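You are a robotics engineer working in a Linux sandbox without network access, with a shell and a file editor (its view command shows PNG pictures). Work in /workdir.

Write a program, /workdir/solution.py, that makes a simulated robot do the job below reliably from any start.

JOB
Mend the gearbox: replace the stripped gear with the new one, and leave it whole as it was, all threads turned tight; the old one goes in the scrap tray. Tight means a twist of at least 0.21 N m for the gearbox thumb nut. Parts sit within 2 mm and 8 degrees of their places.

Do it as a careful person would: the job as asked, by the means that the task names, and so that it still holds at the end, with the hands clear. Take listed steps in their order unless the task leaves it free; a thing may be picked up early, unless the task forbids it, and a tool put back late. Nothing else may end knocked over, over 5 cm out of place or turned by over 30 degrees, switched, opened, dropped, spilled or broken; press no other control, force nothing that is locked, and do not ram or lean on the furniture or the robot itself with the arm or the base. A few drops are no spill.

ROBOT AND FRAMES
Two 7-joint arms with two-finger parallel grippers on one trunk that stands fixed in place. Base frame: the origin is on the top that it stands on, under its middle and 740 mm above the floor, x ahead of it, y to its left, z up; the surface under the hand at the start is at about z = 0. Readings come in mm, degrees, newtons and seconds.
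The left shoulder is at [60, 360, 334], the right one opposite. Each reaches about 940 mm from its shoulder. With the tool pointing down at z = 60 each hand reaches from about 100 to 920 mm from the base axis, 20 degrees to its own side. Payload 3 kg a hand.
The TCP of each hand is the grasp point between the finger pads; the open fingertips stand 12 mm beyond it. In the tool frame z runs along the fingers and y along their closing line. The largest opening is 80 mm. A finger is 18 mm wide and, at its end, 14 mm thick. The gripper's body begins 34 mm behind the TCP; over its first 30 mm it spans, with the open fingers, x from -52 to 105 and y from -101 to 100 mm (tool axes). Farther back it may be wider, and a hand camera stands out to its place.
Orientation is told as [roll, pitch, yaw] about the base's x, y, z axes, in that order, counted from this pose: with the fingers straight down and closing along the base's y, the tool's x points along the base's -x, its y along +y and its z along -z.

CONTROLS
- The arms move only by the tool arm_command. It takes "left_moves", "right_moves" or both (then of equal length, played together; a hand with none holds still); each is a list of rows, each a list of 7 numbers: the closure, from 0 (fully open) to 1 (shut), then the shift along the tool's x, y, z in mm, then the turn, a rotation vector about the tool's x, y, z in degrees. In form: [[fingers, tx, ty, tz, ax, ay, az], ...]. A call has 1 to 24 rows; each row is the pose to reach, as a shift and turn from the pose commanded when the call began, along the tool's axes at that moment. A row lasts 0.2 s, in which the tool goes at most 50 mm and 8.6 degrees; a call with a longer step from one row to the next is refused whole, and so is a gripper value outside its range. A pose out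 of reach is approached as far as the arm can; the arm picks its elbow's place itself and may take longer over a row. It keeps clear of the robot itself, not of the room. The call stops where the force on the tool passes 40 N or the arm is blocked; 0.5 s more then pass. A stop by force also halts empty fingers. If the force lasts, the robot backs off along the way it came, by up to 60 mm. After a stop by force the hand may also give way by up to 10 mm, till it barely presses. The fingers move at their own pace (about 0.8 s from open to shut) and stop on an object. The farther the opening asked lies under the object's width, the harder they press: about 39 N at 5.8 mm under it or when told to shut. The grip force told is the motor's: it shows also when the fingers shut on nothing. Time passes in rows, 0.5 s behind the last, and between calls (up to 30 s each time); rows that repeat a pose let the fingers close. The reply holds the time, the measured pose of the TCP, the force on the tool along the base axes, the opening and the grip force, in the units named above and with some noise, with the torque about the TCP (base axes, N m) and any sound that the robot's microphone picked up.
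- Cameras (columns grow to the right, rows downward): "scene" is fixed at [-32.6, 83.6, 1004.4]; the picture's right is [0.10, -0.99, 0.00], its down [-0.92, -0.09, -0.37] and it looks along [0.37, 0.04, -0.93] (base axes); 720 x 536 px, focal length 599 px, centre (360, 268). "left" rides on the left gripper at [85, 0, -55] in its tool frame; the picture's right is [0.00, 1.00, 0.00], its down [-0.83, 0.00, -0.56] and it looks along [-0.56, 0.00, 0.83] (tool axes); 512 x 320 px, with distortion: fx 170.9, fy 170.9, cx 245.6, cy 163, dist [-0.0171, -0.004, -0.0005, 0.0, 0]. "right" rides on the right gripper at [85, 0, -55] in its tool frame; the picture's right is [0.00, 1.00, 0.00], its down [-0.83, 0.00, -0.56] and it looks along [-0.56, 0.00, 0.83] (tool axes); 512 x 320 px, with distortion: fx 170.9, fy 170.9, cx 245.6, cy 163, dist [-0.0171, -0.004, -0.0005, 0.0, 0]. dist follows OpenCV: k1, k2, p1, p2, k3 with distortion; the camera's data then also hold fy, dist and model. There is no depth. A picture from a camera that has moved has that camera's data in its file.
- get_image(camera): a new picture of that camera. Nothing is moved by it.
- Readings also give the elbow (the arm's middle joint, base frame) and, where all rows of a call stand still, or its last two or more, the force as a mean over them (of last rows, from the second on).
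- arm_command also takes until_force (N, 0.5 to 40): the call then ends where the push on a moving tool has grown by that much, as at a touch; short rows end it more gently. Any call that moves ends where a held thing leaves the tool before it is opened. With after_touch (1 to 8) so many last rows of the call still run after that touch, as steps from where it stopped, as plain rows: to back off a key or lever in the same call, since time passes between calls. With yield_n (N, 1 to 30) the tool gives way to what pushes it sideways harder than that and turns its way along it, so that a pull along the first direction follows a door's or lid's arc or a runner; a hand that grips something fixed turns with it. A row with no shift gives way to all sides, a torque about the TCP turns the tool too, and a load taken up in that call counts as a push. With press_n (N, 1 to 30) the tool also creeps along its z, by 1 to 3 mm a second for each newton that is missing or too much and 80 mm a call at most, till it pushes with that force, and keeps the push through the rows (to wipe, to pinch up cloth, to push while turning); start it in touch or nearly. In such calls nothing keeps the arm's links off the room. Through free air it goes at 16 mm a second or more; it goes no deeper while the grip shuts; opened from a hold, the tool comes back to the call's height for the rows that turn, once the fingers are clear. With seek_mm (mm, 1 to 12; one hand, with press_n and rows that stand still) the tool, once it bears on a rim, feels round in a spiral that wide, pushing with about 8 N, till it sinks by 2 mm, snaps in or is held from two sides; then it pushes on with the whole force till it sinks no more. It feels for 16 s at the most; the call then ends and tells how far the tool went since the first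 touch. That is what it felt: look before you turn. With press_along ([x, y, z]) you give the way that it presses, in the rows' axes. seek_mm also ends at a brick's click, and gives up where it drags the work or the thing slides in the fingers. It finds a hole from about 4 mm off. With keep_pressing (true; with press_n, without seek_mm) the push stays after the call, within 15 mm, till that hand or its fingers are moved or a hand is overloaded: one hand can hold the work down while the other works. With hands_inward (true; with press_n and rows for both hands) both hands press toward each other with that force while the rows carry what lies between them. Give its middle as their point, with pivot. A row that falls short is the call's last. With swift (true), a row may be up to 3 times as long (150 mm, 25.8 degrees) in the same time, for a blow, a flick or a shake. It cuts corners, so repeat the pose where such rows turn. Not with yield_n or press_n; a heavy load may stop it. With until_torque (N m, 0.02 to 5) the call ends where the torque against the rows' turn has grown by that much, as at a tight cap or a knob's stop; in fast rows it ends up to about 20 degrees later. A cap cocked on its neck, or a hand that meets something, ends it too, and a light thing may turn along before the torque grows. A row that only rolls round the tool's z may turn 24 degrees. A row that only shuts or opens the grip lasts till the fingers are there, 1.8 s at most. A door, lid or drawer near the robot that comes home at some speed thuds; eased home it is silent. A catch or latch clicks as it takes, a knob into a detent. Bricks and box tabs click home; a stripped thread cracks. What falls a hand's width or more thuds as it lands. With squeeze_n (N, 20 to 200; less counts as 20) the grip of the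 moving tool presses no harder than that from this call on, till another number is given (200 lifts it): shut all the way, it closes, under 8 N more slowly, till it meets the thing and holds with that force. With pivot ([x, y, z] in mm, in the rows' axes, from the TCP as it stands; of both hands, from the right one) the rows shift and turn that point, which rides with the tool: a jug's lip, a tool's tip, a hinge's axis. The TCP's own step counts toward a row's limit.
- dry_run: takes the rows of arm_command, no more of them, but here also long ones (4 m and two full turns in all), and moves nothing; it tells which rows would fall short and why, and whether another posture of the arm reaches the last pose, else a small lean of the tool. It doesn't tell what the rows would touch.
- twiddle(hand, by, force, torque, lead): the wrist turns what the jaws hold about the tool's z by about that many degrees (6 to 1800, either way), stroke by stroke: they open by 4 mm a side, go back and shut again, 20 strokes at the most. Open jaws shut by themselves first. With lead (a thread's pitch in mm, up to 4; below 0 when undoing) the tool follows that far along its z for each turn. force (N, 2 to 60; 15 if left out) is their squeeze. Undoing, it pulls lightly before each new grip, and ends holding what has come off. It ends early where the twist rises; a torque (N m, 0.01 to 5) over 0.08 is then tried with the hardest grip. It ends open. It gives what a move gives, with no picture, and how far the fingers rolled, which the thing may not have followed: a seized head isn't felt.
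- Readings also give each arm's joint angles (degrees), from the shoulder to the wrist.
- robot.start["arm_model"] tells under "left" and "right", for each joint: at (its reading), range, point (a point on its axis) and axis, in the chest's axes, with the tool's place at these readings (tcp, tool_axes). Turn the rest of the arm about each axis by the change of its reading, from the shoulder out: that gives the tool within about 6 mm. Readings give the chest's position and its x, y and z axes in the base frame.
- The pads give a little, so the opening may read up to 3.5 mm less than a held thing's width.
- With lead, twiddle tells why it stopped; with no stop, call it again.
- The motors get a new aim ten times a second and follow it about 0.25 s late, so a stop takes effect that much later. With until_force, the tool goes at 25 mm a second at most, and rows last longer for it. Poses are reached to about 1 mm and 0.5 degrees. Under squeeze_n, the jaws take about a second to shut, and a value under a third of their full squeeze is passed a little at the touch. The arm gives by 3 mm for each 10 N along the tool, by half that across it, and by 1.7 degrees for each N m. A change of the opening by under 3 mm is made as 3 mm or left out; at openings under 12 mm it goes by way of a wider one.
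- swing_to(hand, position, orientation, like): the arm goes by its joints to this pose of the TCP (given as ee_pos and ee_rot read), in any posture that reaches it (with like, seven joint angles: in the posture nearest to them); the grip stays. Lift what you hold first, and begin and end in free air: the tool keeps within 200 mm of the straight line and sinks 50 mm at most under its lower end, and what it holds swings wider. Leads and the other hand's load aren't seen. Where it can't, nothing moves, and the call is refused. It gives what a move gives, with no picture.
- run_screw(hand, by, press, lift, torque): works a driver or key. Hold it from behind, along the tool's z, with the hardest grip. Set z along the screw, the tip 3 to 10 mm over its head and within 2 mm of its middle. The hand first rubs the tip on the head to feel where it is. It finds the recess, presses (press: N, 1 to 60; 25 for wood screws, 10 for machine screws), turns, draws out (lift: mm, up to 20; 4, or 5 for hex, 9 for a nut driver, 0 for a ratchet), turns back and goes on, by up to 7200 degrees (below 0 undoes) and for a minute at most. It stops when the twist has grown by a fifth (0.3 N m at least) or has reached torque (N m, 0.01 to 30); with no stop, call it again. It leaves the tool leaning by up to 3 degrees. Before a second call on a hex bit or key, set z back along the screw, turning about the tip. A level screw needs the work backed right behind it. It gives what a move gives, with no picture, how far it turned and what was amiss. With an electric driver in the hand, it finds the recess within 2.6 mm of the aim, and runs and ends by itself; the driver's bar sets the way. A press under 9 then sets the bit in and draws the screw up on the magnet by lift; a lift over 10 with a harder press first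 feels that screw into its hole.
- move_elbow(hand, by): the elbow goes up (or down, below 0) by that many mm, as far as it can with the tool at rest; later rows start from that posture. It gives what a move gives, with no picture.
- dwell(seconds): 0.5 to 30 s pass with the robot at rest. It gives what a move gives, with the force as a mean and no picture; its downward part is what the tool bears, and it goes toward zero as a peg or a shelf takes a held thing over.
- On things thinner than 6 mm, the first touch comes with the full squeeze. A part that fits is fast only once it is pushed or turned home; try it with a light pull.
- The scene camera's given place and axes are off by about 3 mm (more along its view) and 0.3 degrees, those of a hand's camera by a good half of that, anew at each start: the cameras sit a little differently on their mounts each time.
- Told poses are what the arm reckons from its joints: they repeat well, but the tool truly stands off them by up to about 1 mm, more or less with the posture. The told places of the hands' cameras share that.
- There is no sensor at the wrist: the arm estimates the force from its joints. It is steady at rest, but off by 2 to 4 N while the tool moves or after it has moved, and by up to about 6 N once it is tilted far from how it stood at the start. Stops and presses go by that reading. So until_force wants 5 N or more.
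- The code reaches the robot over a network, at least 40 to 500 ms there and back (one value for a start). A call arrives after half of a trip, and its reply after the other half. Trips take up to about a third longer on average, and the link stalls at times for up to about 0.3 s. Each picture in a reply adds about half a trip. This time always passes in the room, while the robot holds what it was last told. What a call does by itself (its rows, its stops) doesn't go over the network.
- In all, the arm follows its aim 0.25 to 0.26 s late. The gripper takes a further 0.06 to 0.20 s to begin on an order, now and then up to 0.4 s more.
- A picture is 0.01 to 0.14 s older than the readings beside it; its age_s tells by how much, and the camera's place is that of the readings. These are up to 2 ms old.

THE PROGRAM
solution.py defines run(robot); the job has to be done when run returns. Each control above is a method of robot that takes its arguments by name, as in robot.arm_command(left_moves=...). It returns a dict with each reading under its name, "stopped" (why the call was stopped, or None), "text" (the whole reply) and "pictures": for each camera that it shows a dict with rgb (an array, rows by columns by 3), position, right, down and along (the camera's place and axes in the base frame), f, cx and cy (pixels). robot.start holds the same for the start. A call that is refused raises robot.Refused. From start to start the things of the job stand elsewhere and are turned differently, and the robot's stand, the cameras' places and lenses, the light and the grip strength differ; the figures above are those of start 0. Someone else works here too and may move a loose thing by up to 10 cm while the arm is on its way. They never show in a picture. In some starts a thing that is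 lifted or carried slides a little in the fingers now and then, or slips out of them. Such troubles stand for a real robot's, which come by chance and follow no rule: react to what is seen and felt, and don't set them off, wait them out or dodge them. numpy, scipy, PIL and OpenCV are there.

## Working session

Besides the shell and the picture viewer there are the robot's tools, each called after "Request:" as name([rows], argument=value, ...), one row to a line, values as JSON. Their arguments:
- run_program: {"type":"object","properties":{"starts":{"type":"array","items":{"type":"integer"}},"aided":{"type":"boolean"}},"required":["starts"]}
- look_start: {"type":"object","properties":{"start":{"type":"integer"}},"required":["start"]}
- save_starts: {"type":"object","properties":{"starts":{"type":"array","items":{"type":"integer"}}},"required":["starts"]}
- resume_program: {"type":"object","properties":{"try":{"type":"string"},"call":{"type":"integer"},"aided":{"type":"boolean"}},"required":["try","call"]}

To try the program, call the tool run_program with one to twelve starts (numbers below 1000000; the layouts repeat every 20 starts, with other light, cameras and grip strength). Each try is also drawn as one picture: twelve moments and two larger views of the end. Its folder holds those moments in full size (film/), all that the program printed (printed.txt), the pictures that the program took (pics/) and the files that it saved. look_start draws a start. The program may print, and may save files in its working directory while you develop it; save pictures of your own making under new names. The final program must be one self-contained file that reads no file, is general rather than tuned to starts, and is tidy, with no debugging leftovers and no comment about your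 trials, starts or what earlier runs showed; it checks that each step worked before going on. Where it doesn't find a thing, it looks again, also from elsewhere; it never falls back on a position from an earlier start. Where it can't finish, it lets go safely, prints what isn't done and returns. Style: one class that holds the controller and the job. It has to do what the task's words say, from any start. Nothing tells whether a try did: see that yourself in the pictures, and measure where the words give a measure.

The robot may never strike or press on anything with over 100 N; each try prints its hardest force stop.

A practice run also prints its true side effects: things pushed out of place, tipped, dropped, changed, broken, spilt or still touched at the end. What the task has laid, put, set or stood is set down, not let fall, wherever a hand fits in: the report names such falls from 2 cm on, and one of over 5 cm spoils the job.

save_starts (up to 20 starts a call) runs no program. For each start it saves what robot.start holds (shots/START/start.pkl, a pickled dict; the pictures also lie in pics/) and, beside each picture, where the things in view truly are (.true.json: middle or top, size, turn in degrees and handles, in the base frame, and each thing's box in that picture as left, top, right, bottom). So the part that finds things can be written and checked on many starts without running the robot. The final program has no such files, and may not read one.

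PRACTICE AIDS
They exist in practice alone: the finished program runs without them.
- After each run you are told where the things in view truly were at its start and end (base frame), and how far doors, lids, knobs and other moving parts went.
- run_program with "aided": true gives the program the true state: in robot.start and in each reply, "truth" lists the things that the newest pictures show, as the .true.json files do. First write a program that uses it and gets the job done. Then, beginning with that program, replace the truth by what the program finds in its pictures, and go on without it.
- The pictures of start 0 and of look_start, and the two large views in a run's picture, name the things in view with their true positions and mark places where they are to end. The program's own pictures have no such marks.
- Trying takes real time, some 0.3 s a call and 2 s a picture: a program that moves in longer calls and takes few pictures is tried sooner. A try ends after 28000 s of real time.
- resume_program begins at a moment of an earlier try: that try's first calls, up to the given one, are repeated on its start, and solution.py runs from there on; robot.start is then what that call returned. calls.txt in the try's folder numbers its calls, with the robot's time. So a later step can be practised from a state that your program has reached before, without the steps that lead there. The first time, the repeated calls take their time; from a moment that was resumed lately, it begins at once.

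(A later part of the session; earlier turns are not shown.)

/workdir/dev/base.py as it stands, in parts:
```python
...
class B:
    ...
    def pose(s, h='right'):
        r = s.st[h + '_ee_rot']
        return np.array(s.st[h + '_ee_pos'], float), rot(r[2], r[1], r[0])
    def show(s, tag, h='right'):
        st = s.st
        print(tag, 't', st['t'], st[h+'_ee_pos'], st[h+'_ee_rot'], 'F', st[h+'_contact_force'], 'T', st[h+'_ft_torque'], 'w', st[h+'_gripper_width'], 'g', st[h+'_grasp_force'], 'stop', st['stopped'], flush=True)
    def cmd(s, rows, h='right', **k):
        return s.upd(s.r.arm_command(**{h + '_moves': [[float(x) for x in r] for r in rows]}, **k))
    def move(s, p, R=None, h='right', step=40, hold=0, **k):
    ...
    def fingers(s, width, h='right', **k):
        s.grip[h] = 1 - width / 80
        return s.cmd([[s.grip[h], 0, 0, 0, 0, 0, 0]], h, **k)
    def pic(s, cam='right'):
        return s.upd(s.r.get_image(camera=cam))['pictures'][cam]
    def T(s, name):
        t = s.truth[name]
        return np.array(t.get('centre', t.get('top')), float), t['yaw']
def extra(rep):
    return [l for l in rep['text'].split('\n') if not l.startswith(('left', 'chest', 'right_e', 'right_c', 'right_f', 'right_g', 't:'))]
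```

View /workdir/pics/a.png

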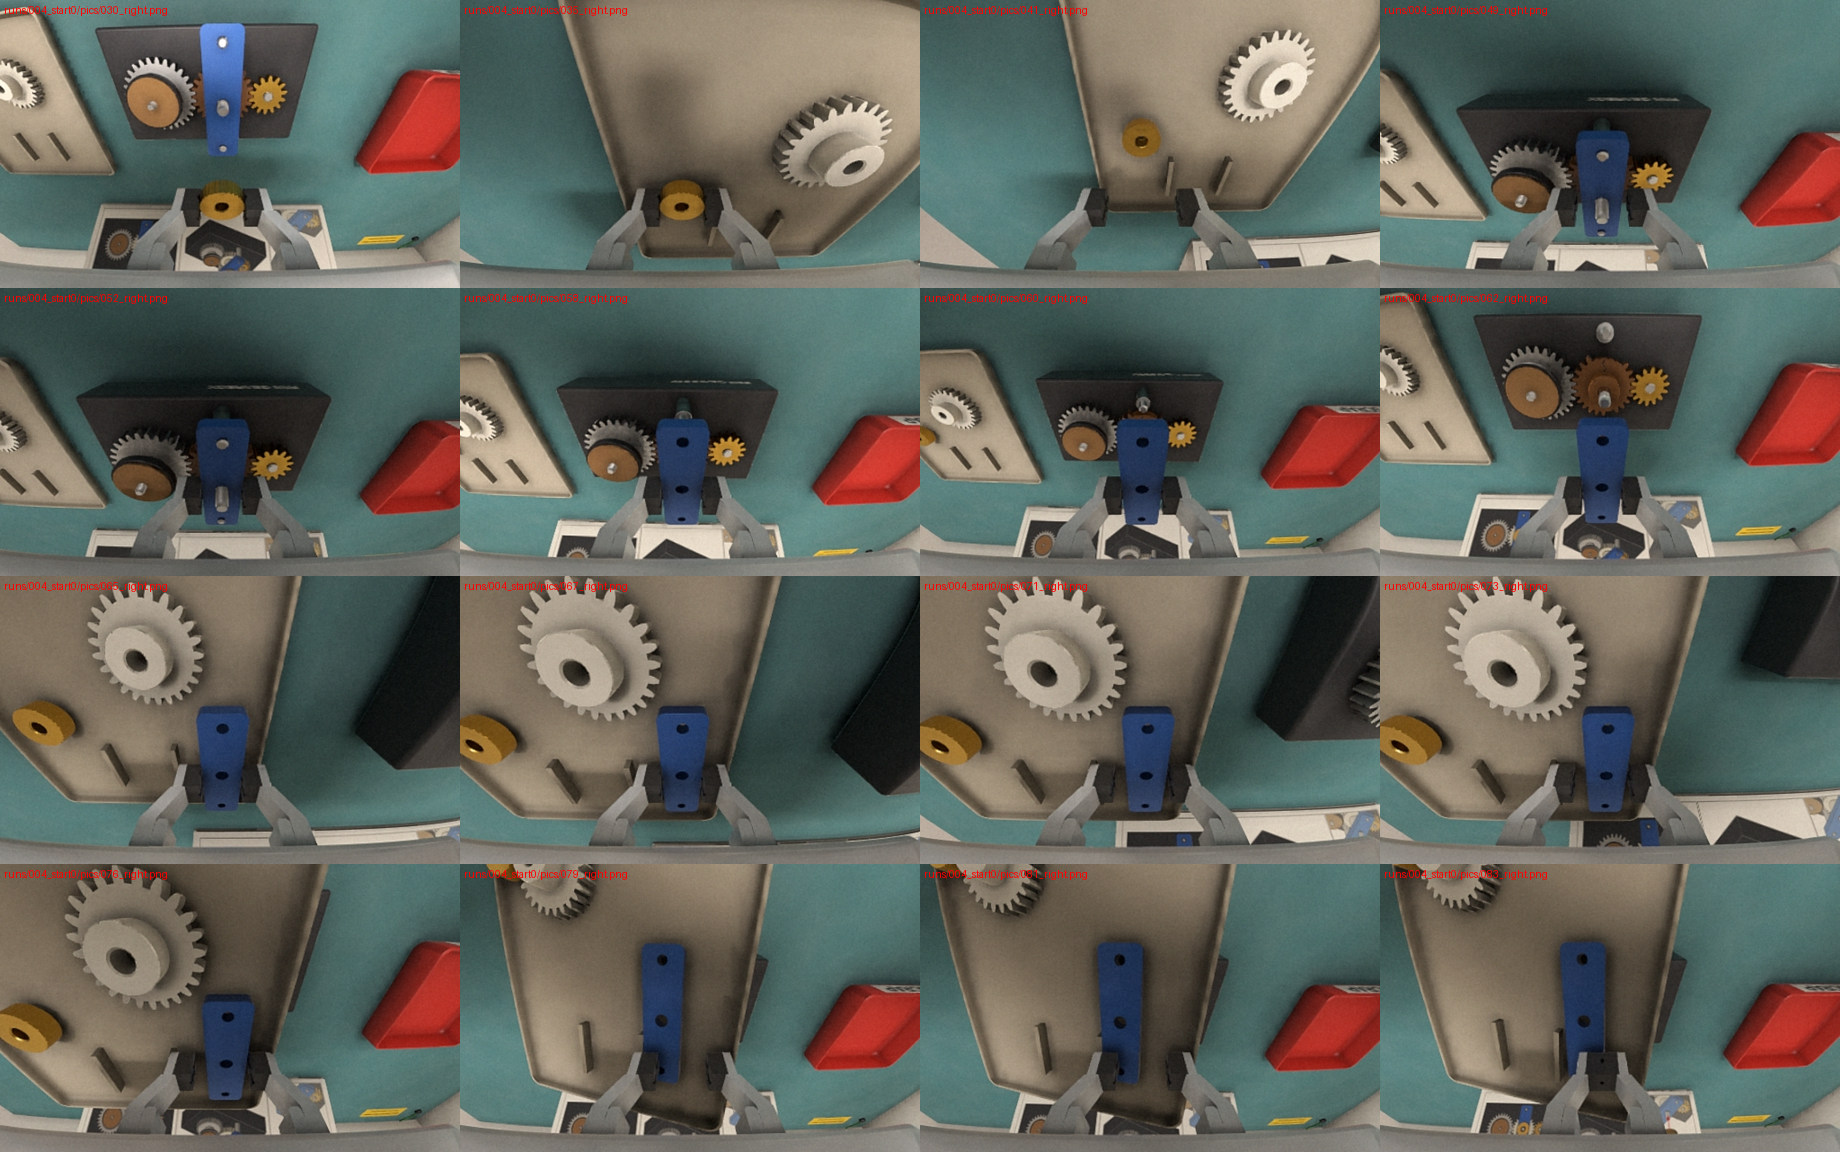

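```bash
cd /workdir; for r in 002 003 004; do ls -l --time-style=full-iso runs/${r}_start0/{solution.py,printed.txt,film.png} | awk '{print $7,$9}'; done; ls -l --time-style=full-iso runs/004_start0/pics/*.png | awk '{print $7,$9}' | sed -n '1p;2p;20p;42p'; sed -n '13,18p;94p' runs/004_start0/calls.txt; ps aux | head -20; free -g
cat > dev/kin.py <<'EOF'
import numpy as np, pickle
from scipy.spatial.transform import Rotation as Rot
from scipy.optimize import least_squares
DOWN = np.diag([-1.0, 1.0, -1.0])
def rot(yaw=0, pitch=0, roll=0):
    return Rot.from_euler('xyz', [roll, pitch, yaw], degrees=True).as_matrix() @ DOWN
st = pickle.load(open('/workdir/shots/0/start.pkl','rb'))
def fk(h, q):
    m = st['arm_model'][h]
    R = np.eye(3); t = np.array(st['chest position'], float); pts=[]
    for p, a, d in zip(m['point'], m['axis'], np.radians(np.array(q) - m['at'])):
        p = np.array(p); Rj = Rot.from_rotvec(np.array(a)/np.linalg.norm(a) * d).as_matrix()
        pts.append(R @ p + t)
        t = t + R @ (p - Rj @ p); R = R @ Rj
    return R @ np.array(m['tcp']) + t, R @ np.array(m['tool_axes']).T, pts
def ik(h, p, R, q0, j3=None):
    def f(q):
        a, b, _ = fk(h, q)
        r = [*(a - p), *(Rot.from_matrix(R.T @ b).as_rotvec() * 300)]
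        if j3 is not None: r.append((q[4] - j3) * 1)
        return r
    s = least_squares(f, q0)
    return s.x, np.abs(s.fun).max()
if __name__ == '__main__':
    print(fk('right', [-28.3, -69.2, 84.8, 173.7, 82.5, 70.0, -22.1]))
    for z in (15, 80, 130, 200):
      for r in (212, 250, 272, 300, 340, 400):
        out=[]
        for j5 in (0, -30, -60, -90):
            q, e = ik('right', np.array([60+r, -360, z]), rot(0), [-j5*0.0, 10, j5*0.3, 150, j5, 30, 0], j5)
            out.append(f"{np.round(q).astype(int).tolist()} e{e:.0f} el{np.round(fk('right',q)[2][3]).astype(int).tolist()}")
        print(z, r, ' | '.join(out))
EOF
python3 dev/kin.py
```

```text
00:00:00.000000000 runs/002_start0/film.png
22:35:02.322002514 runs/002_start0/printed.txt
22:34:16.622603913 runs/002_start0/solution.py
00:00:00.000000000 runs/003_start0/film.png
22:42:41.574019299 runs/003_start0/printed.txt
22:36:55.877573970 runs/003_start0/solution.py
00:00:00.000000000 runs/004_start0/film.png
22:54:16.094044684 runs/004_start0/printed.txt
22:44:26.868962699 runs/004_start0/solution.py
00:00:00.000000000 runs/004_start0/pics/018_right.png
00:00:00.000000000 runs/004_start0/pics/020_right.png
00:00:00.000000000 runs/004_start0/pics/065_right.png
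00:00:00.000000000 runs/004_start0/pics/118_right.png
13 182.1 s get_image
14 183.6 s arm_command
15 183.6 s get_image
16 186.9 s arm_command
17 186.9 s get_image
18 190.2 s arm_command
94 262.0 s arm_command
USER       PID %CPU %MEM    VSZ   RSS TTY      STAT START   TIME COMMAND
root         1  0.2  0.3  64632 12604 ?        S<Ll 22:26   0:04 /process_api --firecracker-init --addr 0.0.0.0:2024 --max-ws-buffer-size 32768 --block-local-connections --log-vsock-port 5002 --control-vsock-port 5001 --listen-vsock-port 2024 --tcp-readiness-only --auth-required
root         2  0.0  0.0      0     0 ?        S    22:26   0:00 [kthreadd]
root         3  0.0  0.0      0     0 ?        S    22:26   0:00 [pool_workqueue_release]
root         4  0.0  0.0      0     0 ?        I<   22:26   0:00 [kworker/R-rcu_gp]
root         5  0.0  0.0      0     0 ?        I<   22:26   0:00 [kworker/R-sync_wq]
root         6  0.0  0.0      0     0 ?        I<   22:26   0:00 [kworker/R-kvfree_rcu_reclaim]
root         7  0.0  0.0      0     0 ?        I<   22:26   0:00 [kworker/R-slub_flushwq]
root         8  0.0  0.0      0     0 ?        I<   22:26   0:00 [kworker/R-netns]
root        10  0.0  0.0      0     0 ?        I<   22:26   0:00 [kworker/0:0H-kblockd]
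root        11  0.0  0.0      0     0 ?        I    22:26   0:00 [kworker/0:1-virtio_vsock]
root        12  0.0  0.0      0     0 ?        I    22:26   0:00 [kworker/u8:0-flush-254:0]
root        13  0.0  0.0      0     0 ?        I<   22:26   0:00 [kworker/R-mm_percpu_wq]
root        14  0.0  0.0      0     0 ?        S    22:26   0:00 [ksoftirqd/0]
root        15  0.0  0.0      0     0 ?        I    22:26   0:00 [rcu_preempt]
root        16  0.0  0.0      0     0 ?        S    22:26   0:00 [rcu_exp_par_gp_kthread_worker/0]
root        17  0.0  0.0      0     0 ?        S    22:26   0:00 [rcu_exp_gp_kthread_worker]
root        18  0.0  0.0      0     0 ?        S    22:26   0:00 [migration/0]
root        19  0.0  0.0      0     0 ?        I<   22:26   0:00 [kworker/R-vmap_drain]
root        20  0.0  0.0      0     0 ?        I<   22:26   0:00 [kworker/R-vmap_drain_helpers]
               total        used        free      shared  buff/cache   available
Mem:               3           0           3           0           0           3
Swap:              0           0           0
(array([ 291.43077762, -238.95909892,  124.1948213 ]), array([[-0.99996464, -0.00831383, -0.00128199],
       [-0.00831555,  0.99996464,  0.00129512],
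       [ 0.00127115,  0.00130572, -0.9999984 ]]), [array([  60. , -359.8,  334. ]), array([  60. , -359.8,  334. ]), array([-200.15490095, -219.76886894,  446.23533242]), array([-158.89683011, -148.69265046,  453.20331329]), array([ 209.97358349, -206.80665038,  331.37117065]), array([ 209.97358349, -206.80665038,  331.37117065]), array([ 291.57956507, -239.15844035,  224.19456193])])
15 212 [0, 17, 0, 182, 0, -19, 0] e0 el[232, -360, 612] | [23, 20, -31, 181, -30, -20, 22] e0 el[237, -330, 607] | [-137, -32, 126, 176, -60, -29, 51] e0 el[256, -266, 578] | [-82, 26, 51, 170, -104, 21, 72] e14 el[148, -534, 596]
15 250 [0, 16, 0, 177, 0, -13, 0] e0 el[227, -360, 615] | [15, 18, -22, 175, -30, -13, 22] e0 el[231, -348, 612] | [-153, -22, 140, 171, -60, -16, 48] e0 el[243, -327, 602] | [7, 19, -25, 164, -91, -7, 74] e7 el[236, -373, 609]
15 272 [0, 16, 0, 173, 0, -10, 0] e0 el[227, -360, 614] | [9, 17, -17, 172, -30, -10, 22] e0 el[230, -357, 613] | [-346, 20, 332, 168, -60, -10, 47] e0 el[239, -355, 607] | [12, 22, -28, 161, -90, -10, 75] e1 el[248, -360, 601]
15 300 [0, 17, 0, 169, 0, -6, 0] e0 el[230, -360, 613] | [2, 17, -10, 168, -30, -6, 23] e0 el[232, -368, 611] | [176, -19, -190, 164, -60, -4, 46] e0 el[236, -387, 608] | [-65, 28, 43, 159, -90, 19, 65] e0 el[197, -516, 586]
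15 340 [0, 18, 0, 163, 0, -1, 0] e0 el[238, -360, 608] | [-7, 19, 0, 161, -30, 0, 23] e0 el[239, -382, 606] | [-25, 21, 12, 157, -60, 5, 46] e0 el[236, -425, 601] | [101, -43, -122, 154, -90, 35, 61] e0 el[176, -588, 536]
15 400 [0, 22, 0, 153, 0, 5, 0] e0 el[254, -360, 597] | [-16, 23, 9, 151, -30, 7, 22] e0 el[253, -401, 594] | [-42, 28, 30, 148, -60, 16, 44] e0 el[244, -470, 580] | [-81, 58, 64, 145, -90, 50, 56] e0 el[179, -632, 469]
80 212 [0, -14, 0, 188, 0, 6, 0] e0 el[63, -360, 661] | [2, -13, -15, 187, -30, 7, 17] e0 el[65, -381, 660] | [-158, 14, 133, 184, -60, 12, 36] e0 el[62, -424, 654] | [49, -46, -90, 180, -90, 46, 50] e0 el[-24, -585, 555]
80 250 [0, -8, 0, 182, 0, 7, 0] e0 el[95, -360, 659] | [17, -8, -28, 181, -30, 8, 19] e0 el[96, -390, 657] | [-130, 14, 109, 177, -60, 15, 39] e0 el[89, -447, 648] | [-120, 54, 85, 174, -90, 53, 53] e0 el[4, -625, 516]
80 272 [0, -6, 0, 178, 0, 8, 0] e0 el[111, -360, 657] | [34, -7, -44, 177, -30, 9, 20] e0 el[111, -395, 655] | [-116, 15, 97, 173, -60, 17, 40] e0 el[102, -459, 642] | [-115, 58, 84, 170, -90, 57, 54] e0 el[21, -642, 494]
80 300 [0, -2, 0, 173, 0, 9, 0] e0 el[130, -360, 653] | [66, -6, -76, 172, -30, 11, 20] e0 el[129, -402, 651] | [-103, 17, 85, 168, -60, 20, 41] e0 el[118, -475, 634] | [-109, 63, 82, 165, -90, 62, 54] e0 el[43, -657, 468]
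80 340 [0, 2, 0, 166, 0, 12, 0] e0 el[154, -360, 647] | [-74, 7, 66, 165, -30, 14, 21] e0 el[153, -411, 643] | [-90, 22, 75, 161, -60, 24, 42] e0 el[140, -496, 620] | [-103, 69, 81, 158, -90, 67, 54] e0 el[74, -669, 437]
80 400 [0, 9, 0, 156, 0, 16, 0] e0 el[189, -360, 634] | [-51, 13, 44, 154, -30, 19, 22] e0 el[186, -423, 628] | [-78, 29, 67, 151, -60, 31, 42] e0 el[172, -522, 594] | [-94, 75, 81, 148, -90, 73, 53] e0 el[120, -674, 400]
130 212 [0, -39, 0, 190, 0, 30, 0] e0 el[-77, -360, 631] | [9, -40, -24, 189, -30, 32, 16] e0 el[-78, -416, 625] | [26, -48, -55, 186, -60, 45, 33] e0 el[-92, -509, 581] | [41, -93, -90, 183, -90, 93, 44] e0 el[-124, -629, 319]
130 250 [0, -27, 0, 183, 0, 24, 0] e0 el[-12, -360, 653] | [16, -29, -28, 182, -30, 27, 18] e0 el[-14, -422, 646] | [39, -40, -62, 178, -60, 41, 37] e0 el[-28, -525, 602] | [54, -92, -90, 176, -90, 92, 49] e0 el[-61, -663, 322]
130 272 [0, -22, 0, 179, 0, 23, 0] e0 el[17, -360, 658] | [22, -24, -32, 178, -30, 26, 19] e0 el[16, -425, 651] | [47, -37, -66, 174, -60, 40, 38] e0 el[1, -531, 606] | [59, -92, -90, 171, -90, 92, 51] e0 el[-30, -674, 323]
130 300 [0, -17, 0, 174, 0, 22, 0] e0 el[49, -360, 660] | [31, -20, -40, 173, -30, 25, 20] e0 el[47, -429, 653] | [56, -35, -73, 169, -60, 40, 40] e0 el[34, -539, 606] | [66, -92, -90, 166, -90, 92, 52] e0 el[5, -682, 325]
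130 340 [0, -10, 0, 167, 0, 23, 0] e0 el[88, -360, 659] | [-131, 15, 124, 166, -30, 26, 21] e0 el[86, -434, 651] | [-112, 35, 98, 162, -60, 41, 41] e0 el[73, -550, 599] | [-107, 91, 91, 159, -90, 91, 53] e0 el[49, -686, 327]
130 400 [0, -1, 0, 156, 0, 25, 0] e0 el[137, -360, 652] | [-96, 14, 90, 155, -30, 28, 21] e0 el[135, -443, 641] | [-95, 37, 87, 151, -60, 44, 41] e0 el[123, -562, 582] | [-96, 91, 91, 149, -90, 91, 52] e0 el[106, -683, 330]
200 212 [0, -62, 0, 186, 0, 56, 0] e0 el[-179, -360, 556] | [16, -65, -29, 185, -30, 60, 19] e0 el[-174, -469, 534] | [39, -85, -60, 181, -60, 85, 40] e0 el[-136, -613, 401] | [82, -169, -70, 176, -90, 170, 61] e0 el[124, -459, 29]
200 250 [0, -47, 0, 180, 0, 47, 0] e0 el[-114, -360, 610] | [21, -51, -30, 179, -30, 52, 20] e0 el[-111, -469, 590] | [46, -73, -61, 175, -60, 75, 42] e0 el[-88, -619, 467] | [76, -148, -75, 171, -90, 150, 58] e0 el[92, -557, 76]
200 272 [0, -40, 0, 177, 0, 43, 0] e0 el[-80, -360, 629] | [24, -44, -32, 175, -30, 48, 21] e0 el[-78, -469, 609] | [50, -67, -63, 171, -60, 71, 42] e0 el[-60, -619, 492] | [77, -140, -75, 168, -90, 142, 58] e0 el[89, -590, 104]
200 300 [0, -33, 0, 172, 0, 41, 0] e0 el[-41, -360, 645] | [29, -38, -36, 171, -30, 45, 21] e0 el[-39, -469, 625] | [56, -62, -66, 167, -60, 68, 43] e0 el[-26, -619, 514] | [80, -132, -74, 163, -90, 134, 57] e0 el[93, -620, 139]
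200 340 [0, -24, 0, 165, 0, 38, 0] e0 el[9, -360, 657] | [38, -30, -43, 164, -30, 43, 22] e0 el[10, -469, 638] | [64, -57, -70, 160, -60, 65, 43] e0 el[19, -617, 531] | [84, -122, -74, 157, -90, 126, 56] e0 el[108, -646, 183]
200 400 [0, -13, 0, 155, 0, 38, 0] e0 el[72, -360, 660] | [57, -23, -60, 153, -30, 43, 22] e0 el[73, -471, 641] | [76, -53, -78, 150, -60, 64, 43] e0 el[80, -613, 540] | [90, -112, -75, 147, -90, 116, 54] e0 el[140, -661, 236]
```

```bash
cd /workdir; cat > dev/crop.py <<'EOF'
import sys
from PIL import Image, ImageDraw
# crop.py out cols scale  file:x0,y0,x1,y1 ...
out=sys.argv[1]; cols=int(sys.argv[2]); sc=float(sys.argv[3])
ims=[]
for a in sys.argv[4:]:
    f,b=a.split(':'); b=[int(x) for x in b.split(',')]
    i=Image.open(f).convert('RGB').crop(b); i=i.resize((int(i.width*sc),int(i.height*sc)),Image.BICUBIC); ImageDraw.Draw(i).text((4,4),a[-34:],fill='red'); ims.append(i)
w=max(i.width for i in ims); h=max(i.height for i in ims)
im=Image.new('RGB',(w*cols,h*((len(ims)+cols-1)//cols)))
for k,a in enumerate(ims): im.paste(a,((k%cols)*w,(k//cols)*h))
im.save(out)
EOF
P=runs/004_start0/pics; Q=runs/002_start0/pics; python3 dev/crop.py pics/a.png 2 4 $P/062_right.png:120,20,330,160 $P/052_right.png:120,130,330,270 $Q/019_right.png:150,100,360,240 $P/030_right.png:140,150,350,290
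```

```text
(no output)
```

View /workdir/pics/a.png

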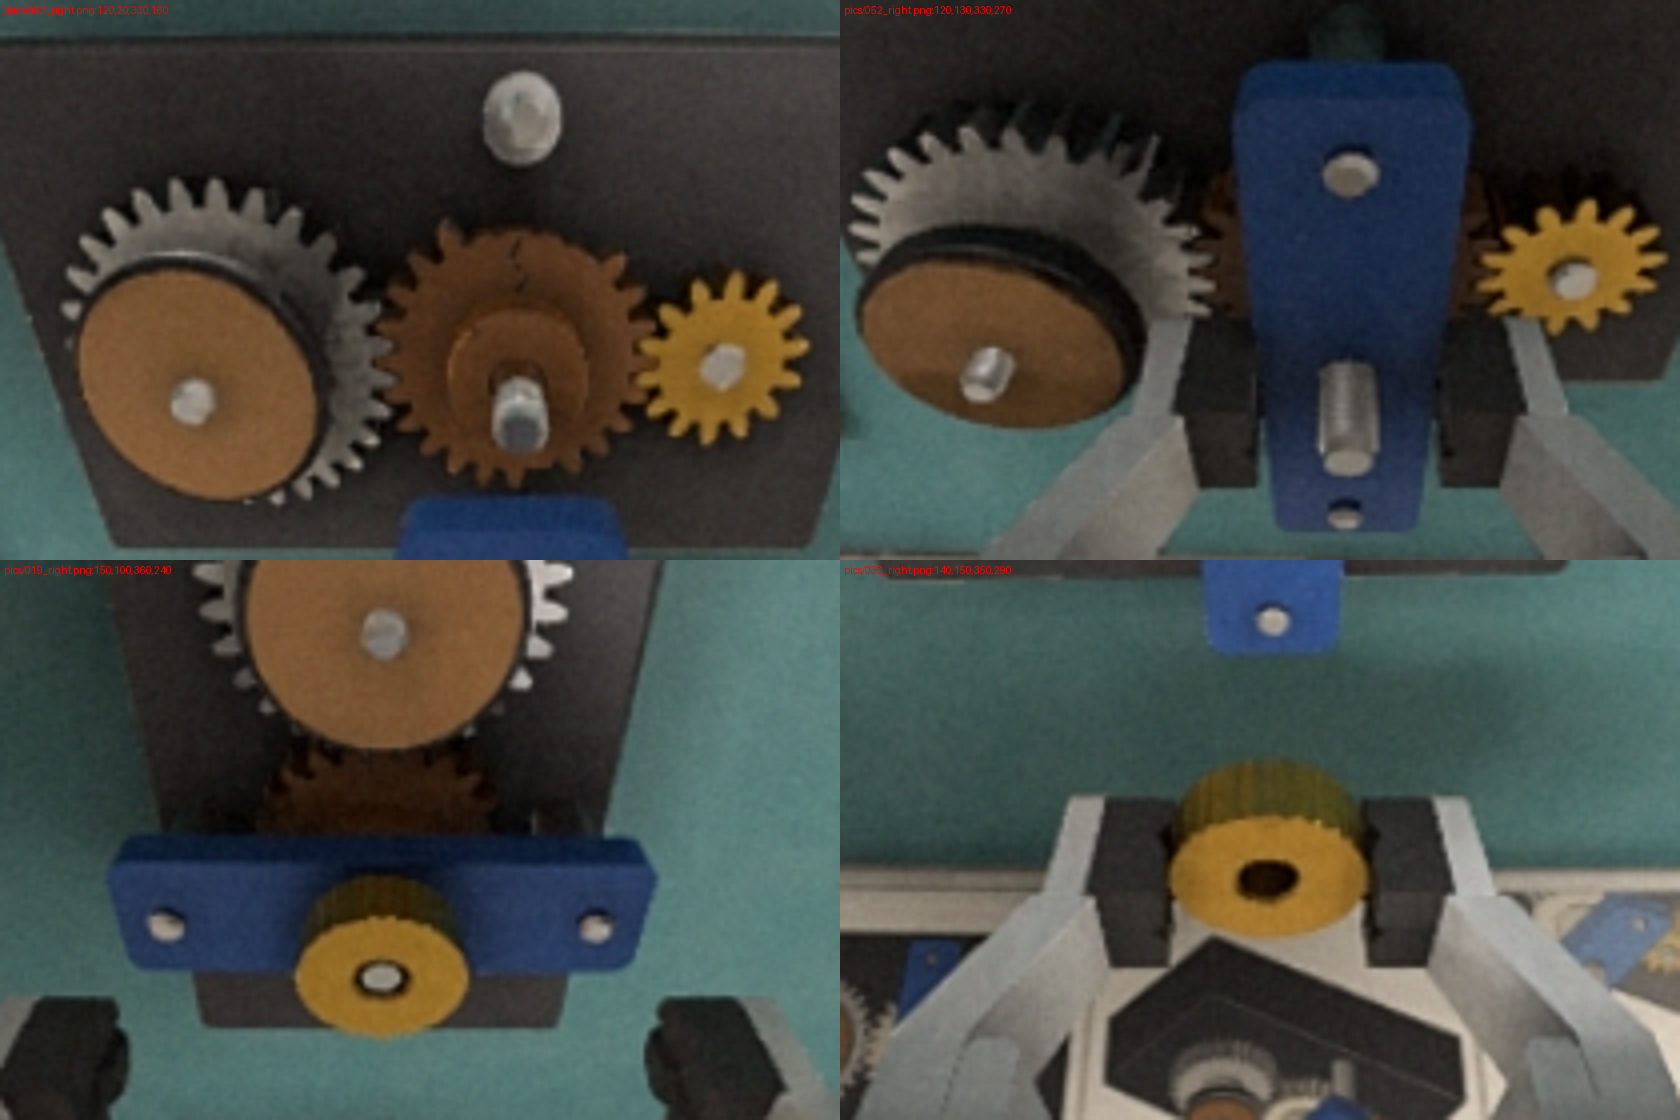

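```bash
cd /workdir; cat > dev/e4.py <<'EOF'
def run(robot):
    b = B(robot)
    def J(h='right'): print('   J', b.st[h+'_joint angles'], b.st[h+'_elbow'], [l for l in extra(b.st) if 'joint' not in l])
    def tr(*names): print('   truth', [(n, b.truth[n].get('centre'), b.truth[n]['yaw'], b.truth[n].get('tilt')) for n in names])
    N, G = 'gearbox thumb nut', 'gearbox body'
    c, yaw = b.T(N)
    b.move([430, 360, 560], rot(0), 'left'); J('left')
    b.move([c[0]+60, c[1]-60, 300], rot(0))
    b.move([c[0], c[1], 110], rot(10)); b.fingers(38)
    b.move([c[0], c[1], 86], rot(10)); b.move([c[0], c[1], 86], rot(10)); b.show('at nut'); J()
    o = 1 - 37/80
    for i in range(12):
        rows = [[1,0,0,0,0,0,0]] + [[1,0,0,0,0,0,-200*(k+1)/9] for k in range(9)] + [[1,0,0,0,0,0,-200]]
        b.cmd(rows, squeeze_n=30); b.show('turn')
        if i in (0, 5): J(); b.pic(); tr(N, G)
        if i == 11: break
        rows = [[o,0,0,0,0,0,0]] + [[o,0,0,0,0,0,200*(k+1)/9] for k in range(9)] + [[o,0,0,-0.7,0,0,200]]
        b.cmd(rows)
    b.grip['right'] = 1; b.pic(); tr(N, G)
    p, R = b.pose()
    b.move(p + [0,0,15], None, step=3, until_force=6); b.show('pull'); b.pic(); tr(N, G)
    b.move(p + [0,0,30], rot(100)); b.move(p + [0,0,30], rot(20)); J()
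    b.move([410, -90, 120], rot(20)); b.move([410, -90, 30], rot(20)); b.move([410, -90, 5], None, step=5, until_force=6); b.show('down'); b.pic()
    b.fingers(42); b.move([410, -90, 120], rot(20))
    c, yaw = b.T('bridge bar'); yaw += 90
    b.move(c + [0, 0, 50], rot(yaw)); b.fingers(32)
    b.move(c + [0, 1.5, 25], rot(yaw));  b.move(c + [0, 1.5, 7], rot(yaw), step=5, until_force=8); b.show('at bar'); b.pic()
    b.grip['right'] = 1; b.cmd([[1,0,-1.5,0,0,0,0]]*4, squeeze_n=40); b.show('grip bar'); b.pic()
    b.move(c + [0, 0, 30], rot(yaw), step=5, until_force=10); b.show('lift bar'); b.move(c + [0, 0, 55], rot(yaw))
    b.move([400, 180, 120], rot(0)); b.move([400, 180, 30], rot(0)); b.move([400, 180, 5], None, step=5, until_force=6); b.show('down'); b.pic()
    b.fingers(42); b.move([400, 180, 120], rot(0))
    b.move(c + [45, 0, 45], rot(yaw)); b.pic()
    b.move(c + [0, 0, 45], rot(yaw + 45)); b.fingers(32); b.pic()
    b.move([c[0], c[1], 66], rot(yaw + 45), step=10, until_force=8); b.show('at gear'); b.pic()
    b.fingers(0, squeeze_n=40); b.show('grip gear'); b.pic()
    b.move([c[0], c[1], 115], rot(yaw + 45), step=5, until_force=10); b.show('lift gear'); b.pic(); tr(G, 'camera platform')
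    s, sy = b.T('pan scrap')
    b.move([s[0], s[1], 120], rot(45)); b.show('over scrap'); J(); b.pic()
    b.move([s[0], s[1], 45], rot(45)); b.move([s[0], s[1], 20], None, step=5, until_force=6); b.show('down'); b.pic()
    b.fingers(45); b.move([s[0], s[1], 120], rot(45)); b.pic(); b.fingers(80)
    b.move(c + [45, 0, 45], rot(yaw)); b.pic()
    b.move(c + [0, 0, 45], rot(yaw)); b.pic()
    b.move(c + [0, 0, 35], rot(90)); b.pic()
    b.move(c + [0, 45, 35], rot(90)); b.pic()
    b.move([400, -200, 300], rot(20)); b.move([430, -360, 560], rot(0)); J()
    h = 'left'
    g, gy = b.T('new gear')
    b.move([400, 150, 300], rot(-45), h); b.move([g[0]+30, g[1]-30, 130], rot(-45), h); b.pic(h); b.show('l', h); J(h)
    b.move([g[0]+30, g[1]-30, 70], rot(-45), h); b.pic(h)
    b.move([g[0], g[1], 60], rot(-45), h); b.fingers(40, h); b.move([g[0], g[1], 30], rot(-45), h, step=10); b.move([g[0], g[1], 30], rot(-45), h); b.show('at new', h); b.pic(h)
    b.fingers(0, h, squeeze_n=40); b.show('grip', h); b.pic(h)
    b.move([g[0], g[1], 130], rot(-45), h); b.pic(h); tr('new gear')
    b.move([c[0]+30, c[1]-30, 125], rot(-45), h); b.pic(h); J(h)
    b.move([c[0], c[1], 115], rot(-45), h); b.move([c[0], c[1], 115], rot(-45), h); b.pic(h); b.show('over', h); J(h); tr('new gear', G)
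    b.move([c[0], c[1], 60], None, h, step=5, until_force=7); b.show('in', h); b.pic(h); tr('new gear', G, 'camera platform')
EOF
cat dev/base.py dev/e4.py > solution.py
```

```text
(no output)
```

Request:
run_program(starts=[0], aided=true)

```text
start 0: the program ran to its end; ended at 168 s after 108 calls; force stops 1, the hardest at 40 N; side effects: pan gear is still touched; picture: runs/005_start0/film.png
truly, at the start (base frame, mm): gearbox body middle [255.0, 50.0, 42.0], turned -90.0 degrees; camera platform middle [255.0, 10.0, 57.0], turned -90.0 degrees; new gear middle [250.0, -165.0, 15.0], turned -90.0 degrees; bridge bar middle [255.0, 62.0, 66.0], turned -90.0 degrees; gearbox thumb nut middle [255.0, 62.0, 77.0], turned -90.0 degrees; stripped gear middle [257.0, 62.0, 51.0], turned -90.0 degrees; pan scrap top [299.0, 325.0, 4.0], turned -88.0 degrees; gearbox leaflet middle [566.0, 43.0, 133.0], turned -90.0 degrees; spares tray middle [285.0, -190.0, 6.0], turned -90.0 degrees; scrap tray middle [299.0, 325.0, 15.0], turned -88.0 degrees
truly, at the end (base frame, mm): gearbox body middle [255.0, 50.0, 42.0], turned -90.0 degrees; camera platform middle [255.0, 10.0, 57.0], turned -90.0 degrees; new gear middle [255.0, 61.0, 94.0], turned -90.0 degrees; bridge bar middle [400.0, 179.0, 4.0], turned -89.0 degrees; gearbox thumb nut middle [409.0, -91.0, 7.0], turned -41.0 degrees; stripped gear middle [301.0, 325.0, 15.0], turned -90.0 degrees; spares tray middle [285.0, -190.0, 6.0], turned -90.0 degrees; scrap tray middle [299.0, 325.0, 15.0], turned -88.0 degrees; gearbox leaflet middle [566.0, 43.0, 133.0], turned -90.0 degrees
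d one
at gear t 123.5 [254.9, 62.1, 66.8] [0.1, 0.2, 45.0] F [0.3, -0.4, 0.5] T [0.08, 0.1, 0.04] w 32.2 g 0.1 stop None
grip gear t 124.6 [254.7, 62.1, 66.5] [0.1, 0.1, 44.9] F [0.3, -0.5, 0.3] T [0.06, 0.11, 0.06] w 22.5 g 39.5 stop None
lift gear t 127.3 [255.3, 61.7, 114.9] [0.1, 0.1, 44.9] F [-1.5, -1.1, -0.4] T [0.15, -0.14, -0.07] w 22.5 g 39.3 stop None
   truth [('gearbox body', [255.0, 50.0, 42.0], -90.0, 0), ('camera platform', [255.0, 10.0, 57.0], -90.0, 0)]
over scrap t 129.4 [297.7, 325.6, 119.2] [-0.1, 0.0, 45.4] F [0.3, -0.8, 1.4] T [0.0, 0.02, 0.02] w 22.5 g 39.1 stop None
   J [52.7, 48.7, 24.1, 81.3, -22.2, 54.8, 37.0] [207.0, -111.1, 486.0] ['stops so far: 1, the hardest at 40 N']
down t 132.2 [299.2, 324.8, 30.5] [0.0, -0.1, 44.9] F [-1.0, -0.4, 0.6] T [-0.04, 0.01, 0.14] w 22.5 g 39.2 stop stopped in row 5 (right hand): the force on the tool changed by as much as was asked; the commanded pose now lies on the row's line, as far along as the tool got
   J [-7.2, -31.6, 4.9, 115.7, 2.6, 95.5, -2.6] [-33.9, -341.2, 646.1] ['stops so far: 1, the hardest at 40 N']
l t 154.2 [279.3, -193.4, 130.1] [0.3, 0.0, -45.2] F [-0.9, 0.8, -1.1] T [-0.12, -0.06, -0.02] w 80.0 g 0.1 stop None
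   J [39.8, 27.8, 29.3, 116.8, -21.0, 40.6, 37.3] [196.0, 194.0, 580.1] ['stops so far: 1, the hardest at 40 N']
at new t 160.3 [249.8, -164.6, 29.7] [0.0, 0.0, -45.2] F [-1.7, -1.0, -0.9] T [0.27, -0.16, -0.03] w 40.0 g 0.1 stop None
grip t 161.6 [249.8, -164.7, 29.7] [0.1, 0.0, -45.2] F [-2.0, -1.4, -0.8] T [0.3, -0.17, -0.02] w 22.5 g 38.8 stop None
   truth [('new gear', [250.0, -166.0, 115.0], -90.0, 0)]
   J [22.7, -0.8, 33.0, 156.9, 0.9, 23.7, 9.8] [103.1, 293.0, 650.9] ['stops so far: 1, the hardest at 40 N']
over t 166.7 [254.4, 61.4, 114.3] [0.0, 0.0, -44.7] F [-2.4, 0.0, 0.9] T [-0.07, -0.29, -0.03] w 22.5 g 38.8 stop None
   J [24.9, -4.6, 33.9, 164.1, 7.5, 19.9, 7.1] [79.9, 300.1, 655.0] ['stops so far: 1, the hardest at 40 N']
   truth [('new gear', [254.0, 61.0, 100.0], -90.0, 0), ('gearbox body', [255.0, 50.0, 42.0], -90.0, 0)]
in t 168.1 [254.4, 61.9, 108.6] [0.0, 0.0, -44.7] F [-0.5, 0.9, 0.3] T [-0.22, -0.03, -0.06] w 22.5 g 39.0 stop stopped in row 3 (left hand): the force on the tool changed by as much as was asked; the commanded pose now lies on the row's line, as far along as the tool got
   truth [('new gear', [254.0, 61.0, 94.0], -90.0, 0), ('gearbox body', [255.0, 50.0, 42.0], -90.0, 0), ('camera platform', [255.0, 10.0, 57.0], -90.0, 0)]
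```

```bash
cd /workdir; cut -c1-200 runs/005_start0/printed.txt | head -42
```

```text
   J [-2.7, -31.3, 1.9, 115.6, 0.9, 95.4, -0.8] [-33.1, 353.0, 647.0] []
at nut t 8.1 [255.9, 62.5, 86.1] [0.2, 0.3, 9.7] F [-0.7, -1.7, 0.7] T [0.2, -0.07, 0.03] w 37.7 g 0.1 stop None
   J [44.9, 15.4, 18.2, 143.6, -11.7, 22.2, 63.6] [155.1, -229.1, 618.0] []
turn t 11.4 [254.7, 61.8, 86.9] [-0.1, -0.2, -149.9] F [-3.8, -3.4, 3.7] T [0.11, -0.05, -0.05] w 26.7 g 26.0 stop None
   J [7.3, 25.4, 52.0, 141.2, -42.6, 29.6, -114.9] [231.2, -272.0, 597.9] []
   truth [('gearbox thumb nut', [255.0, 62.0, 78.0], 106.0, 0), ('gearbox body', [255.0, 50.0, 42.0], -90.0, 0)]
turn t 18.1 [254.2, 61.7, 87.4] [-0.1, -0.2, -149.5] F [-4.9, -6.9, 2.8] T [0.24, 0.04, -0.08] w 27.1 g 26.0 stop None
turn t 24.7 [254.2, 61.4, 87.8] [-0.2, -0.2, -149.7] F [-4.2, -5.7, 1.3] T [0.09, 0.15, 0.02] w 27.4 g 27.3 stop None
turn t 31.5 [254.2, 61.7, 88.9] [-0.2, -0.1, -149.7] F [-7.7, -2.3, 4.6] T [0.01, -0.02, 0.0] w 26.7 g 27.3 stop None
turn t 38.1 [254.1, 61.2, 89.3] [-0.2, -0.1, -149.9] F [-7.0, -3.9, 5.3] T [-0.09, -0.01, 0.04] w 27.1 g 26.2 stop None
turn t 44.9 [254.6, 61.7, 90.1] [-0.1, -0.2, -149.8] F [-3.7, -1.3, 1.9] T [0.13, 0.03, 0.0] w 27.4 g 26.4 stop None
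   J [8.5, 23.8, 51.2, 141.6, -39.9, 29.0, -116.8] [223.0, -271.0, 602.0] []
   truth [('gearbox thumb nut', [255.0, 62.0, 82.0], 28.0, 0), ('gearbox body', [255.0, 50.0, 42.0], -90.0, 0)]
turn t 51.1 [254.3, 61.6, 90.9] [-0.2, -0.1, -149.6] F [-4.9, -4.4, 4.8] T [0.23, 0.1, 0.02] w 26.7 g 26.6 stop None
turn t 57.7 [254.2, 61.5, 91.6] [-0.3, -0.2, -149.6] F [-5.3, -3.4, 4.5] T [0.07, 0.19, 0.08] w 27.1 g 26.4 stop None
turn t 64.3 [254.0, 61.4, 92.4] [-0.1, -0.3, -149.7] F [-5.1, -6.6, 5.6] T [0.21, 0.17, -0.07] w 27.4 g 26.3 stop None
turn t 71.1 [254.6, 61.7, 93.3] [-0.3, -0.3, -149.6] F [-5.0, -2.9, 4.2] T [0.05, 0.18, -0.05] w 26.7 g 26.3 stop None
turn t 77.7 [254.7, 61.7, 93.9] [-0.2, 0.1, -149.8] F [-4.0, -2.8, 4.3] T [-0.01, -0.01, 0.0] w 26.9 g 26.3 stop None
turn t 84.2 [254.7, 61.8, 93.9] [-0.2, -0.2, -149.7] F [-3.7, -2.3, 0.1] T [0.1, 0.03, 0.08] w 27.1 g 27.3 stop None
   truth [('gearbox thumb nut', [255.0, 62.0, 85.0], 149.0, 0), ('gearbox body', [255.0, 50.0, 42.0], -90.0, 0)]
pull t 86.0 [256.5, 61.8, 108.7] [-0.2, -0.2, -150.2] F [0.0, -1.0, -0.1] T [0.13, 0.03, -0.17] w 27.1 g 27.2 stop None
   truth [('gearbox thumb nut', [257.0, 62.0, 100.0], 149.0, 0), ('gearbox body', [255.0, 50.0, 42.0], -90.0, 0)]
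   J [35.6, 9.6, 28.3, 144.3, -10.0, 27.3, 52.5] [138.0, -256.1, 633.9] []
down t 98.2 [409.8, -90.9, 15.5] [0.1, 0.1, 19.8] F [-0.8, -2.1, 3.7] T [0.13, 0.02, 0.05] w 27.4 g 26.9 stop stopped in row 5 (right hand): the force on the tool changed by as much as was asked; the 
at bar t 105.8 [255.5, 63.6, 73.2] [0.0, 0.0, -0.2] F [-0.4, -0.8, 2.8] T [0.06, -0.12, 0.09] w 31.7 g 0.1 stop None
grip bar t 107.3 [255.3, 62.2, 73.0] [0.0, 0.0, -0.2] F [-0.6, -0.4, 1.8] T [0.03, 0.02, 0.0] w 25.1 g 39.1 stop None
lift bar t 109.0 [255.0, 61.7, 95.7] [0.0, 0.0, 0.3] F [0.7, -0.8, -0.8] T [0.07, 0.1, -0.07] w 25.1 g 39.2 stop None
down t 114.3 [400.6, 179.4, 12.5] [0.0, 0.0, 0.3] F [-0.7, -0.9, 0.3] T [0.04, -0.13, 0.1] w 25.1 g 38.8 stop stopped in row 5 (right hand): the force on the tool passed its limit at 40 N (the reading
at gear t 123.5 [254.9, 62.1, 66.8] [0.1, 0.2, 45.0] F [0.3, -0.4, 0.5] T [0.08, 0.1, 0.04] w 32.2 g 0.1 stop None
grip gear t 124.6 [254.7, 62.1, 66.5] [0.1, 0.1, 44.9] F [0.3, -0.5, 0.3] T [0.06, 0.11, 0.06] w 22.5 g 39.5 stop None
lift gear t 127.3 [255.3, 61.7, 114.9] [0.1, 0.1, 44.9] F [-1.5, -1.1, -0.4] T [0.15, -0.14, -0.07] w 22.5 g 39.3 stop None
   truth [('gearbox body', [255.0, 50.0, 42.0], -90.0, 0), ('camera platform', [255.0, 10.0, 57.0], -90.0, 0)]
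over scrap t 129.4 [297.7, 325.6, 119.2] [-0.1, 0.0, 45.4] F [0.3, -0.8, 1.4] T [0.0, 0.02, 0.02] w 22.5 g 39.1 stop None
   J [52.7, 48.7, 24.1, 81.3, -22.2, 54.8, 37.0] [207.0, -111.1, 486.0] ['stops so far: 1, the hardest at 40 N']
down t 132.2 [299.2, 324.8, 30.5] [0.0, -0.1, 44.9] F [-1.0, -0.4, 0.6] T [-0.04, 0.01, 0.14] w 22.5 g 39.2 stop stopped in row 5 (right hand): the force on the tool changed by as much as was asked; t
   J [-7.2, -31.6, 4.9, 115.7, 2.6, 95.5, -2.6] [-33.9, -341.2, 646.1] ['stops so far: 1, the hardest at 40 N']
l t 154.2 [279.3, -193.4, 130.1] [0.3, 0.0, -45.2] F [-0.9, 0.8, -1.1] T [-0.12, -0.06, -0.02] w 80.0 g 0.1 stop None
   J [39.8, 27.8, 29.3, 116.8, -21.0, 40.6, 37.3] [196.0, 194.0, 580.1] ['stops so far: 1, the hardest at 40 N']
at new t 160.3 [249.8, -164.6, 29.7] [0.0, 0.0, -45.2] F [-1.7, -1.0, -0.9] T [0.27, -0.16, -0.03] w 40.0 g 0.1 stop None
grip t 161.6 [249.8, -164.7, 29.7] [0.1, 0.0, -45.2] F [-2.0, -1.4, -0.8] T [0.3, -0.17, -0.02] w 22.5 g 38.8 stop None
   truth [('new gear', [250.0, -166.0, 115.0], -90.0, 0)]
   J [22.7, -0.8, 33.0, 156.9, 0.9, 23.7, 9.8] [103.1, 293.0, 650.9] ['stops so far: 1, the hardest at 40 N']
```

```bash
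cd /workdir; tail -4 runs/005_start0/calls.txt; cat > dev/e5.py <<'EOF'
def run(robot):
    b = B(robot); h = 'left'; b.grip[h] = 1
    def J(h='right'): print('   J', b.st[h+'_joint angles'], [l for l in extra(b.st) if 'joint' not in l])
    def tr(*names): print('   truth', [(n, b.truth[n].get('centre'), b.truth[n]['yaw'], b.truth[n].get('tilt')) for n in names])
    N, G = 'gearbox thumb nut', 'gearbox body'
    c = np.array([255., 62, 66])
    b.cmd([[1,0,0,0,0,0,0]]*2, h, press_n=8, seek_mm=3); b.show('seek', h); J(h); b.pic(h); tr('new gear', G, 'camera platform')
    p, R = b.pose(h)
    b.move([p[0], p[1], 60], None, h, step=2, until_force=8); b.show('in', h); b.pic(h); tr('new gear', G, 'camera platform')
    b.fingers(32, h); p, R = b.pose(h); b.move(p + [0,0,50], None, h); b.pic(h); b.move(p + [30,-30,45], None, h); b.pic(h); tr('new gear', G, 'camera platform')
    b.move([400, 200, 300], rot(-20), h); b.move([430, 360, 560], rot(0), h)
    h = 'right'
    b.move([400, -200, 300], rot(20)); b.move([400, 180, 120], rot(0)); b.move([440, 180, 70], rot(0)); b.pic()
    q, yaw = b.T('bridge bar'); yaw += 90
    b.move([q[0], q[1], 60], rot(yaw)); b.fingers(40); b.move([q[0], q[1], 25], rot(yaw)); b.move([q[0], q[1], 13.5], rot(yaw), step=2, until_force=8); b.show('at bar')
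    b.fingers(0, squeeze_n=40); b.show('grip'); b.pic()
    b.move([q[0], q[1], 115], rot(yaw)); b.move([255, 62, 110], rot(0)); b.move([255, 62, 101], rot(0)); b.pic(); b.show('over'); tr('bridge bar', G)
    b.move([255, 62, 70], None, step=2, until_force=7); b.show('in'); b.pic(); tr('bridge bar', G)
    b.cmd([[1,0,0,0,0,0,0]]*2, h, press_n=8, seek_mm=3); b.show('seek', h); J(h); b.pic(h); tr('bridge bar', G)
    p, R = b.pose(h)
    b.move([p[0], p[1], 70], None, h, step=2, until_force=8); b.show('in', h); b.pic(h); tr('bridge bar', G)
EOF
cat dev/base.py dev/e5.py > solution.py
```

```text
105 166.7 s arm_command
106 166.8 s get_image
107 168.1 s arm_command
108 168.1 s get_image
```

Request:
resume_program(try="005_start0", call=108, aided=true)

```text
start 0: the program ran to its end; ended at 212 s after 31 calls; force stops 1, the hardest at 40 N; side effects: pan bridge is still touched; picture: runs/006_start0/film.png
truly, at the start (base frame, mm): gearbox body middle [255.0, 50.0, 42.0], turned -90.0 degrees; camera platform middle [255.0, 10.0, 57.0], turned -90.0 degrees; new gear middle [250.0, -165.0, 15.0], turned -90.0 degrees; bridge bar middle [255.0, 62.0, 66.0], turned -90.0 degrees; gearbox thumb nut middle [255.0, 62.0, 77.0], turned -90.0 degrees; stripped gear middle [257.0, 62.0, 51.0], turned -90.0 degrees; pan scrap top [299.0, 325.0, 4.0], turned -88.0 degrees; gearbox leaflet middle [566.0, 43.0, 133.0], turned -90.0 degrees; spares tray middle [285.0, -190.0, 6.0], turned -90.0 degrees; scrap tray middle [299.0, 325.0, 15.0], turned -88.0 degrees
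truly, at the end (base frame, mm): gearbox body middle [255.0, 50.0, 42.0], turned -90.0 degrees; camera platform middle [255.0, 10.0, 57.0], turned -90.0 degrees; new gear middle [255.0, 62.0, 51.0], turned -90.0 degrees; bridge bar middle [255.0, 62.0, 66.0], turned -90.0 degrees; gearbox thumb nut middle [409.0, -91.0, 7.0], turned -41.0 degrees; stripped gear middle [301.0, 325.0, 15.0], turned -90.0 degrees; pan scrap top [299.0, 325.0, 4.0], turned -88.0 degrees; spares tray middle [285.0, -190.0, 6.0], turned -90.0 degrees; scrap tray middle [299.0, 325.0, 15.0], turned -88.0 degrees; gearbox leaflet middle [566.0, 43.0, 133.0], turned -90.0 degrees
', [255.0, 10.0, 57.0], -90.0, 0)]
in t 177.9 [255.2, 62.9, 65.4] [-0.2, -0.2, -44.9] F [-2.7, 1.1, 3.1] T [-0.03, -0.04, 0.02] w 22.5 g 38.8 stop stopped in row 2 (left hand): the force on the tool changed by as much as was asked; the commanded pose now lies on the row's line, as far along as the tool got
   truth [('new gear', [255.0, 62.0, 51.0], -90.0, 0), ('gearbox body', [255.0, 50.0, 42.0], -90.0, 0), ('camera platform', [255.0, 10.0, 57.0], -90.0, 0)]
   truth [('new gear', [255.0, 62.0, 51.0], -90.0, 0), ('gearbox body', [255.0, 50.0, 42.0], -90.0, 0), ('camera platform', [255.0, 10.0, 57.0], -90.0, 0)]
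at bar t 196.7 [400.9, 179.0, 13.2] [-0.1, -0.1, 1.0] F [-0.3, -1.7, 0.2] T [0.08, 0.06, 0.17] w 39.6 g 0.1 stop None
grip t 197.7 [400.9, 179.0, 13.2] [-0.1, -0.1, 1.0] F [-0.2, -1.5, 0.2] T [0.06, 0.09, 0.16] w 25.3 g 39.1 stop None
over t 201.7 [254.6, 62.6, 101.1] [0.0, -0.3, 0.0] F [0.7, -2.2, 0.0] T [0.22, 0.13, -0.01] w 24.8 g 39.2 stop None
   truth [('bridge bar', [254.0, 62.0, 89.0], -90.0, 1), ('gearbox body', [255.0, 50.0, 42.0], -90.0, 0)]
in t 205.3 [255.7, 62.1, 78.4] [0.0, -0.3, 0.1] F [0.8, -2.7, 0.9] T [0.16, -0.1, 0.18] w 24.8 g 38.6 stop stopped in row 14 (right hand): the force on the tool changed by as much as was asked; the commanded pose now lies on the row's line, as far along as the tool got
   truth [('bridge bar', [255.0, 62.0, 66.0], -90.0, 0), ('gearbox body', [255.0, 50.0, 42.0], -90.0, 0)]
seek t 210.3 [256.4, 61.9, 78.4] [0.7, -0.3, -0.5] F [-0.5, -0.7, 0.7] T [0.31, -0.06, 0.08] w 24.8 g 39.3 stop stopped in row 2 (right hand): it sank and bears again, or is held from two sides; the commanded pose is now the measured one
   J [29.6, 18.9, 31.2, 143.1, -26.4, 21.9, 84.5] ['right_mean force: [1.33, -2.79, 7.85]', 'the right tool went since the first touch: [0.6, -0.5, -0.1]', 'stops so far: 1, the hardest at 40 N', 'stopped in row 2 (right hand): it sank and bears again, or is held from two sides; the commanded pose is now the measured one']
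   truth [('bridge bar', [255.0, 62.0, 66.0], -90.0, 1), ('gearbox body', [255.0, 50.0, 42.0], -90.0, 0)]
in t 211.6 [256.4, 61.9, 78.4] [0.7, -0.3, -0.5] F [-0.4, -1.7, 1.2] T [0.26, -0.05, 0.06] w 24.8 g 39.1 stop stopped in row 3 (right hand): the force on the tool changed by as much as was asked; the commanded pose now lies on the row's line, as far along as the tool got
   truth [('bridge bar', [255.0, 62.0, 66.0], -90.0, 1), ('gearbox body', [255.0, 50.0, 42.0], -90.0, 0)]
```

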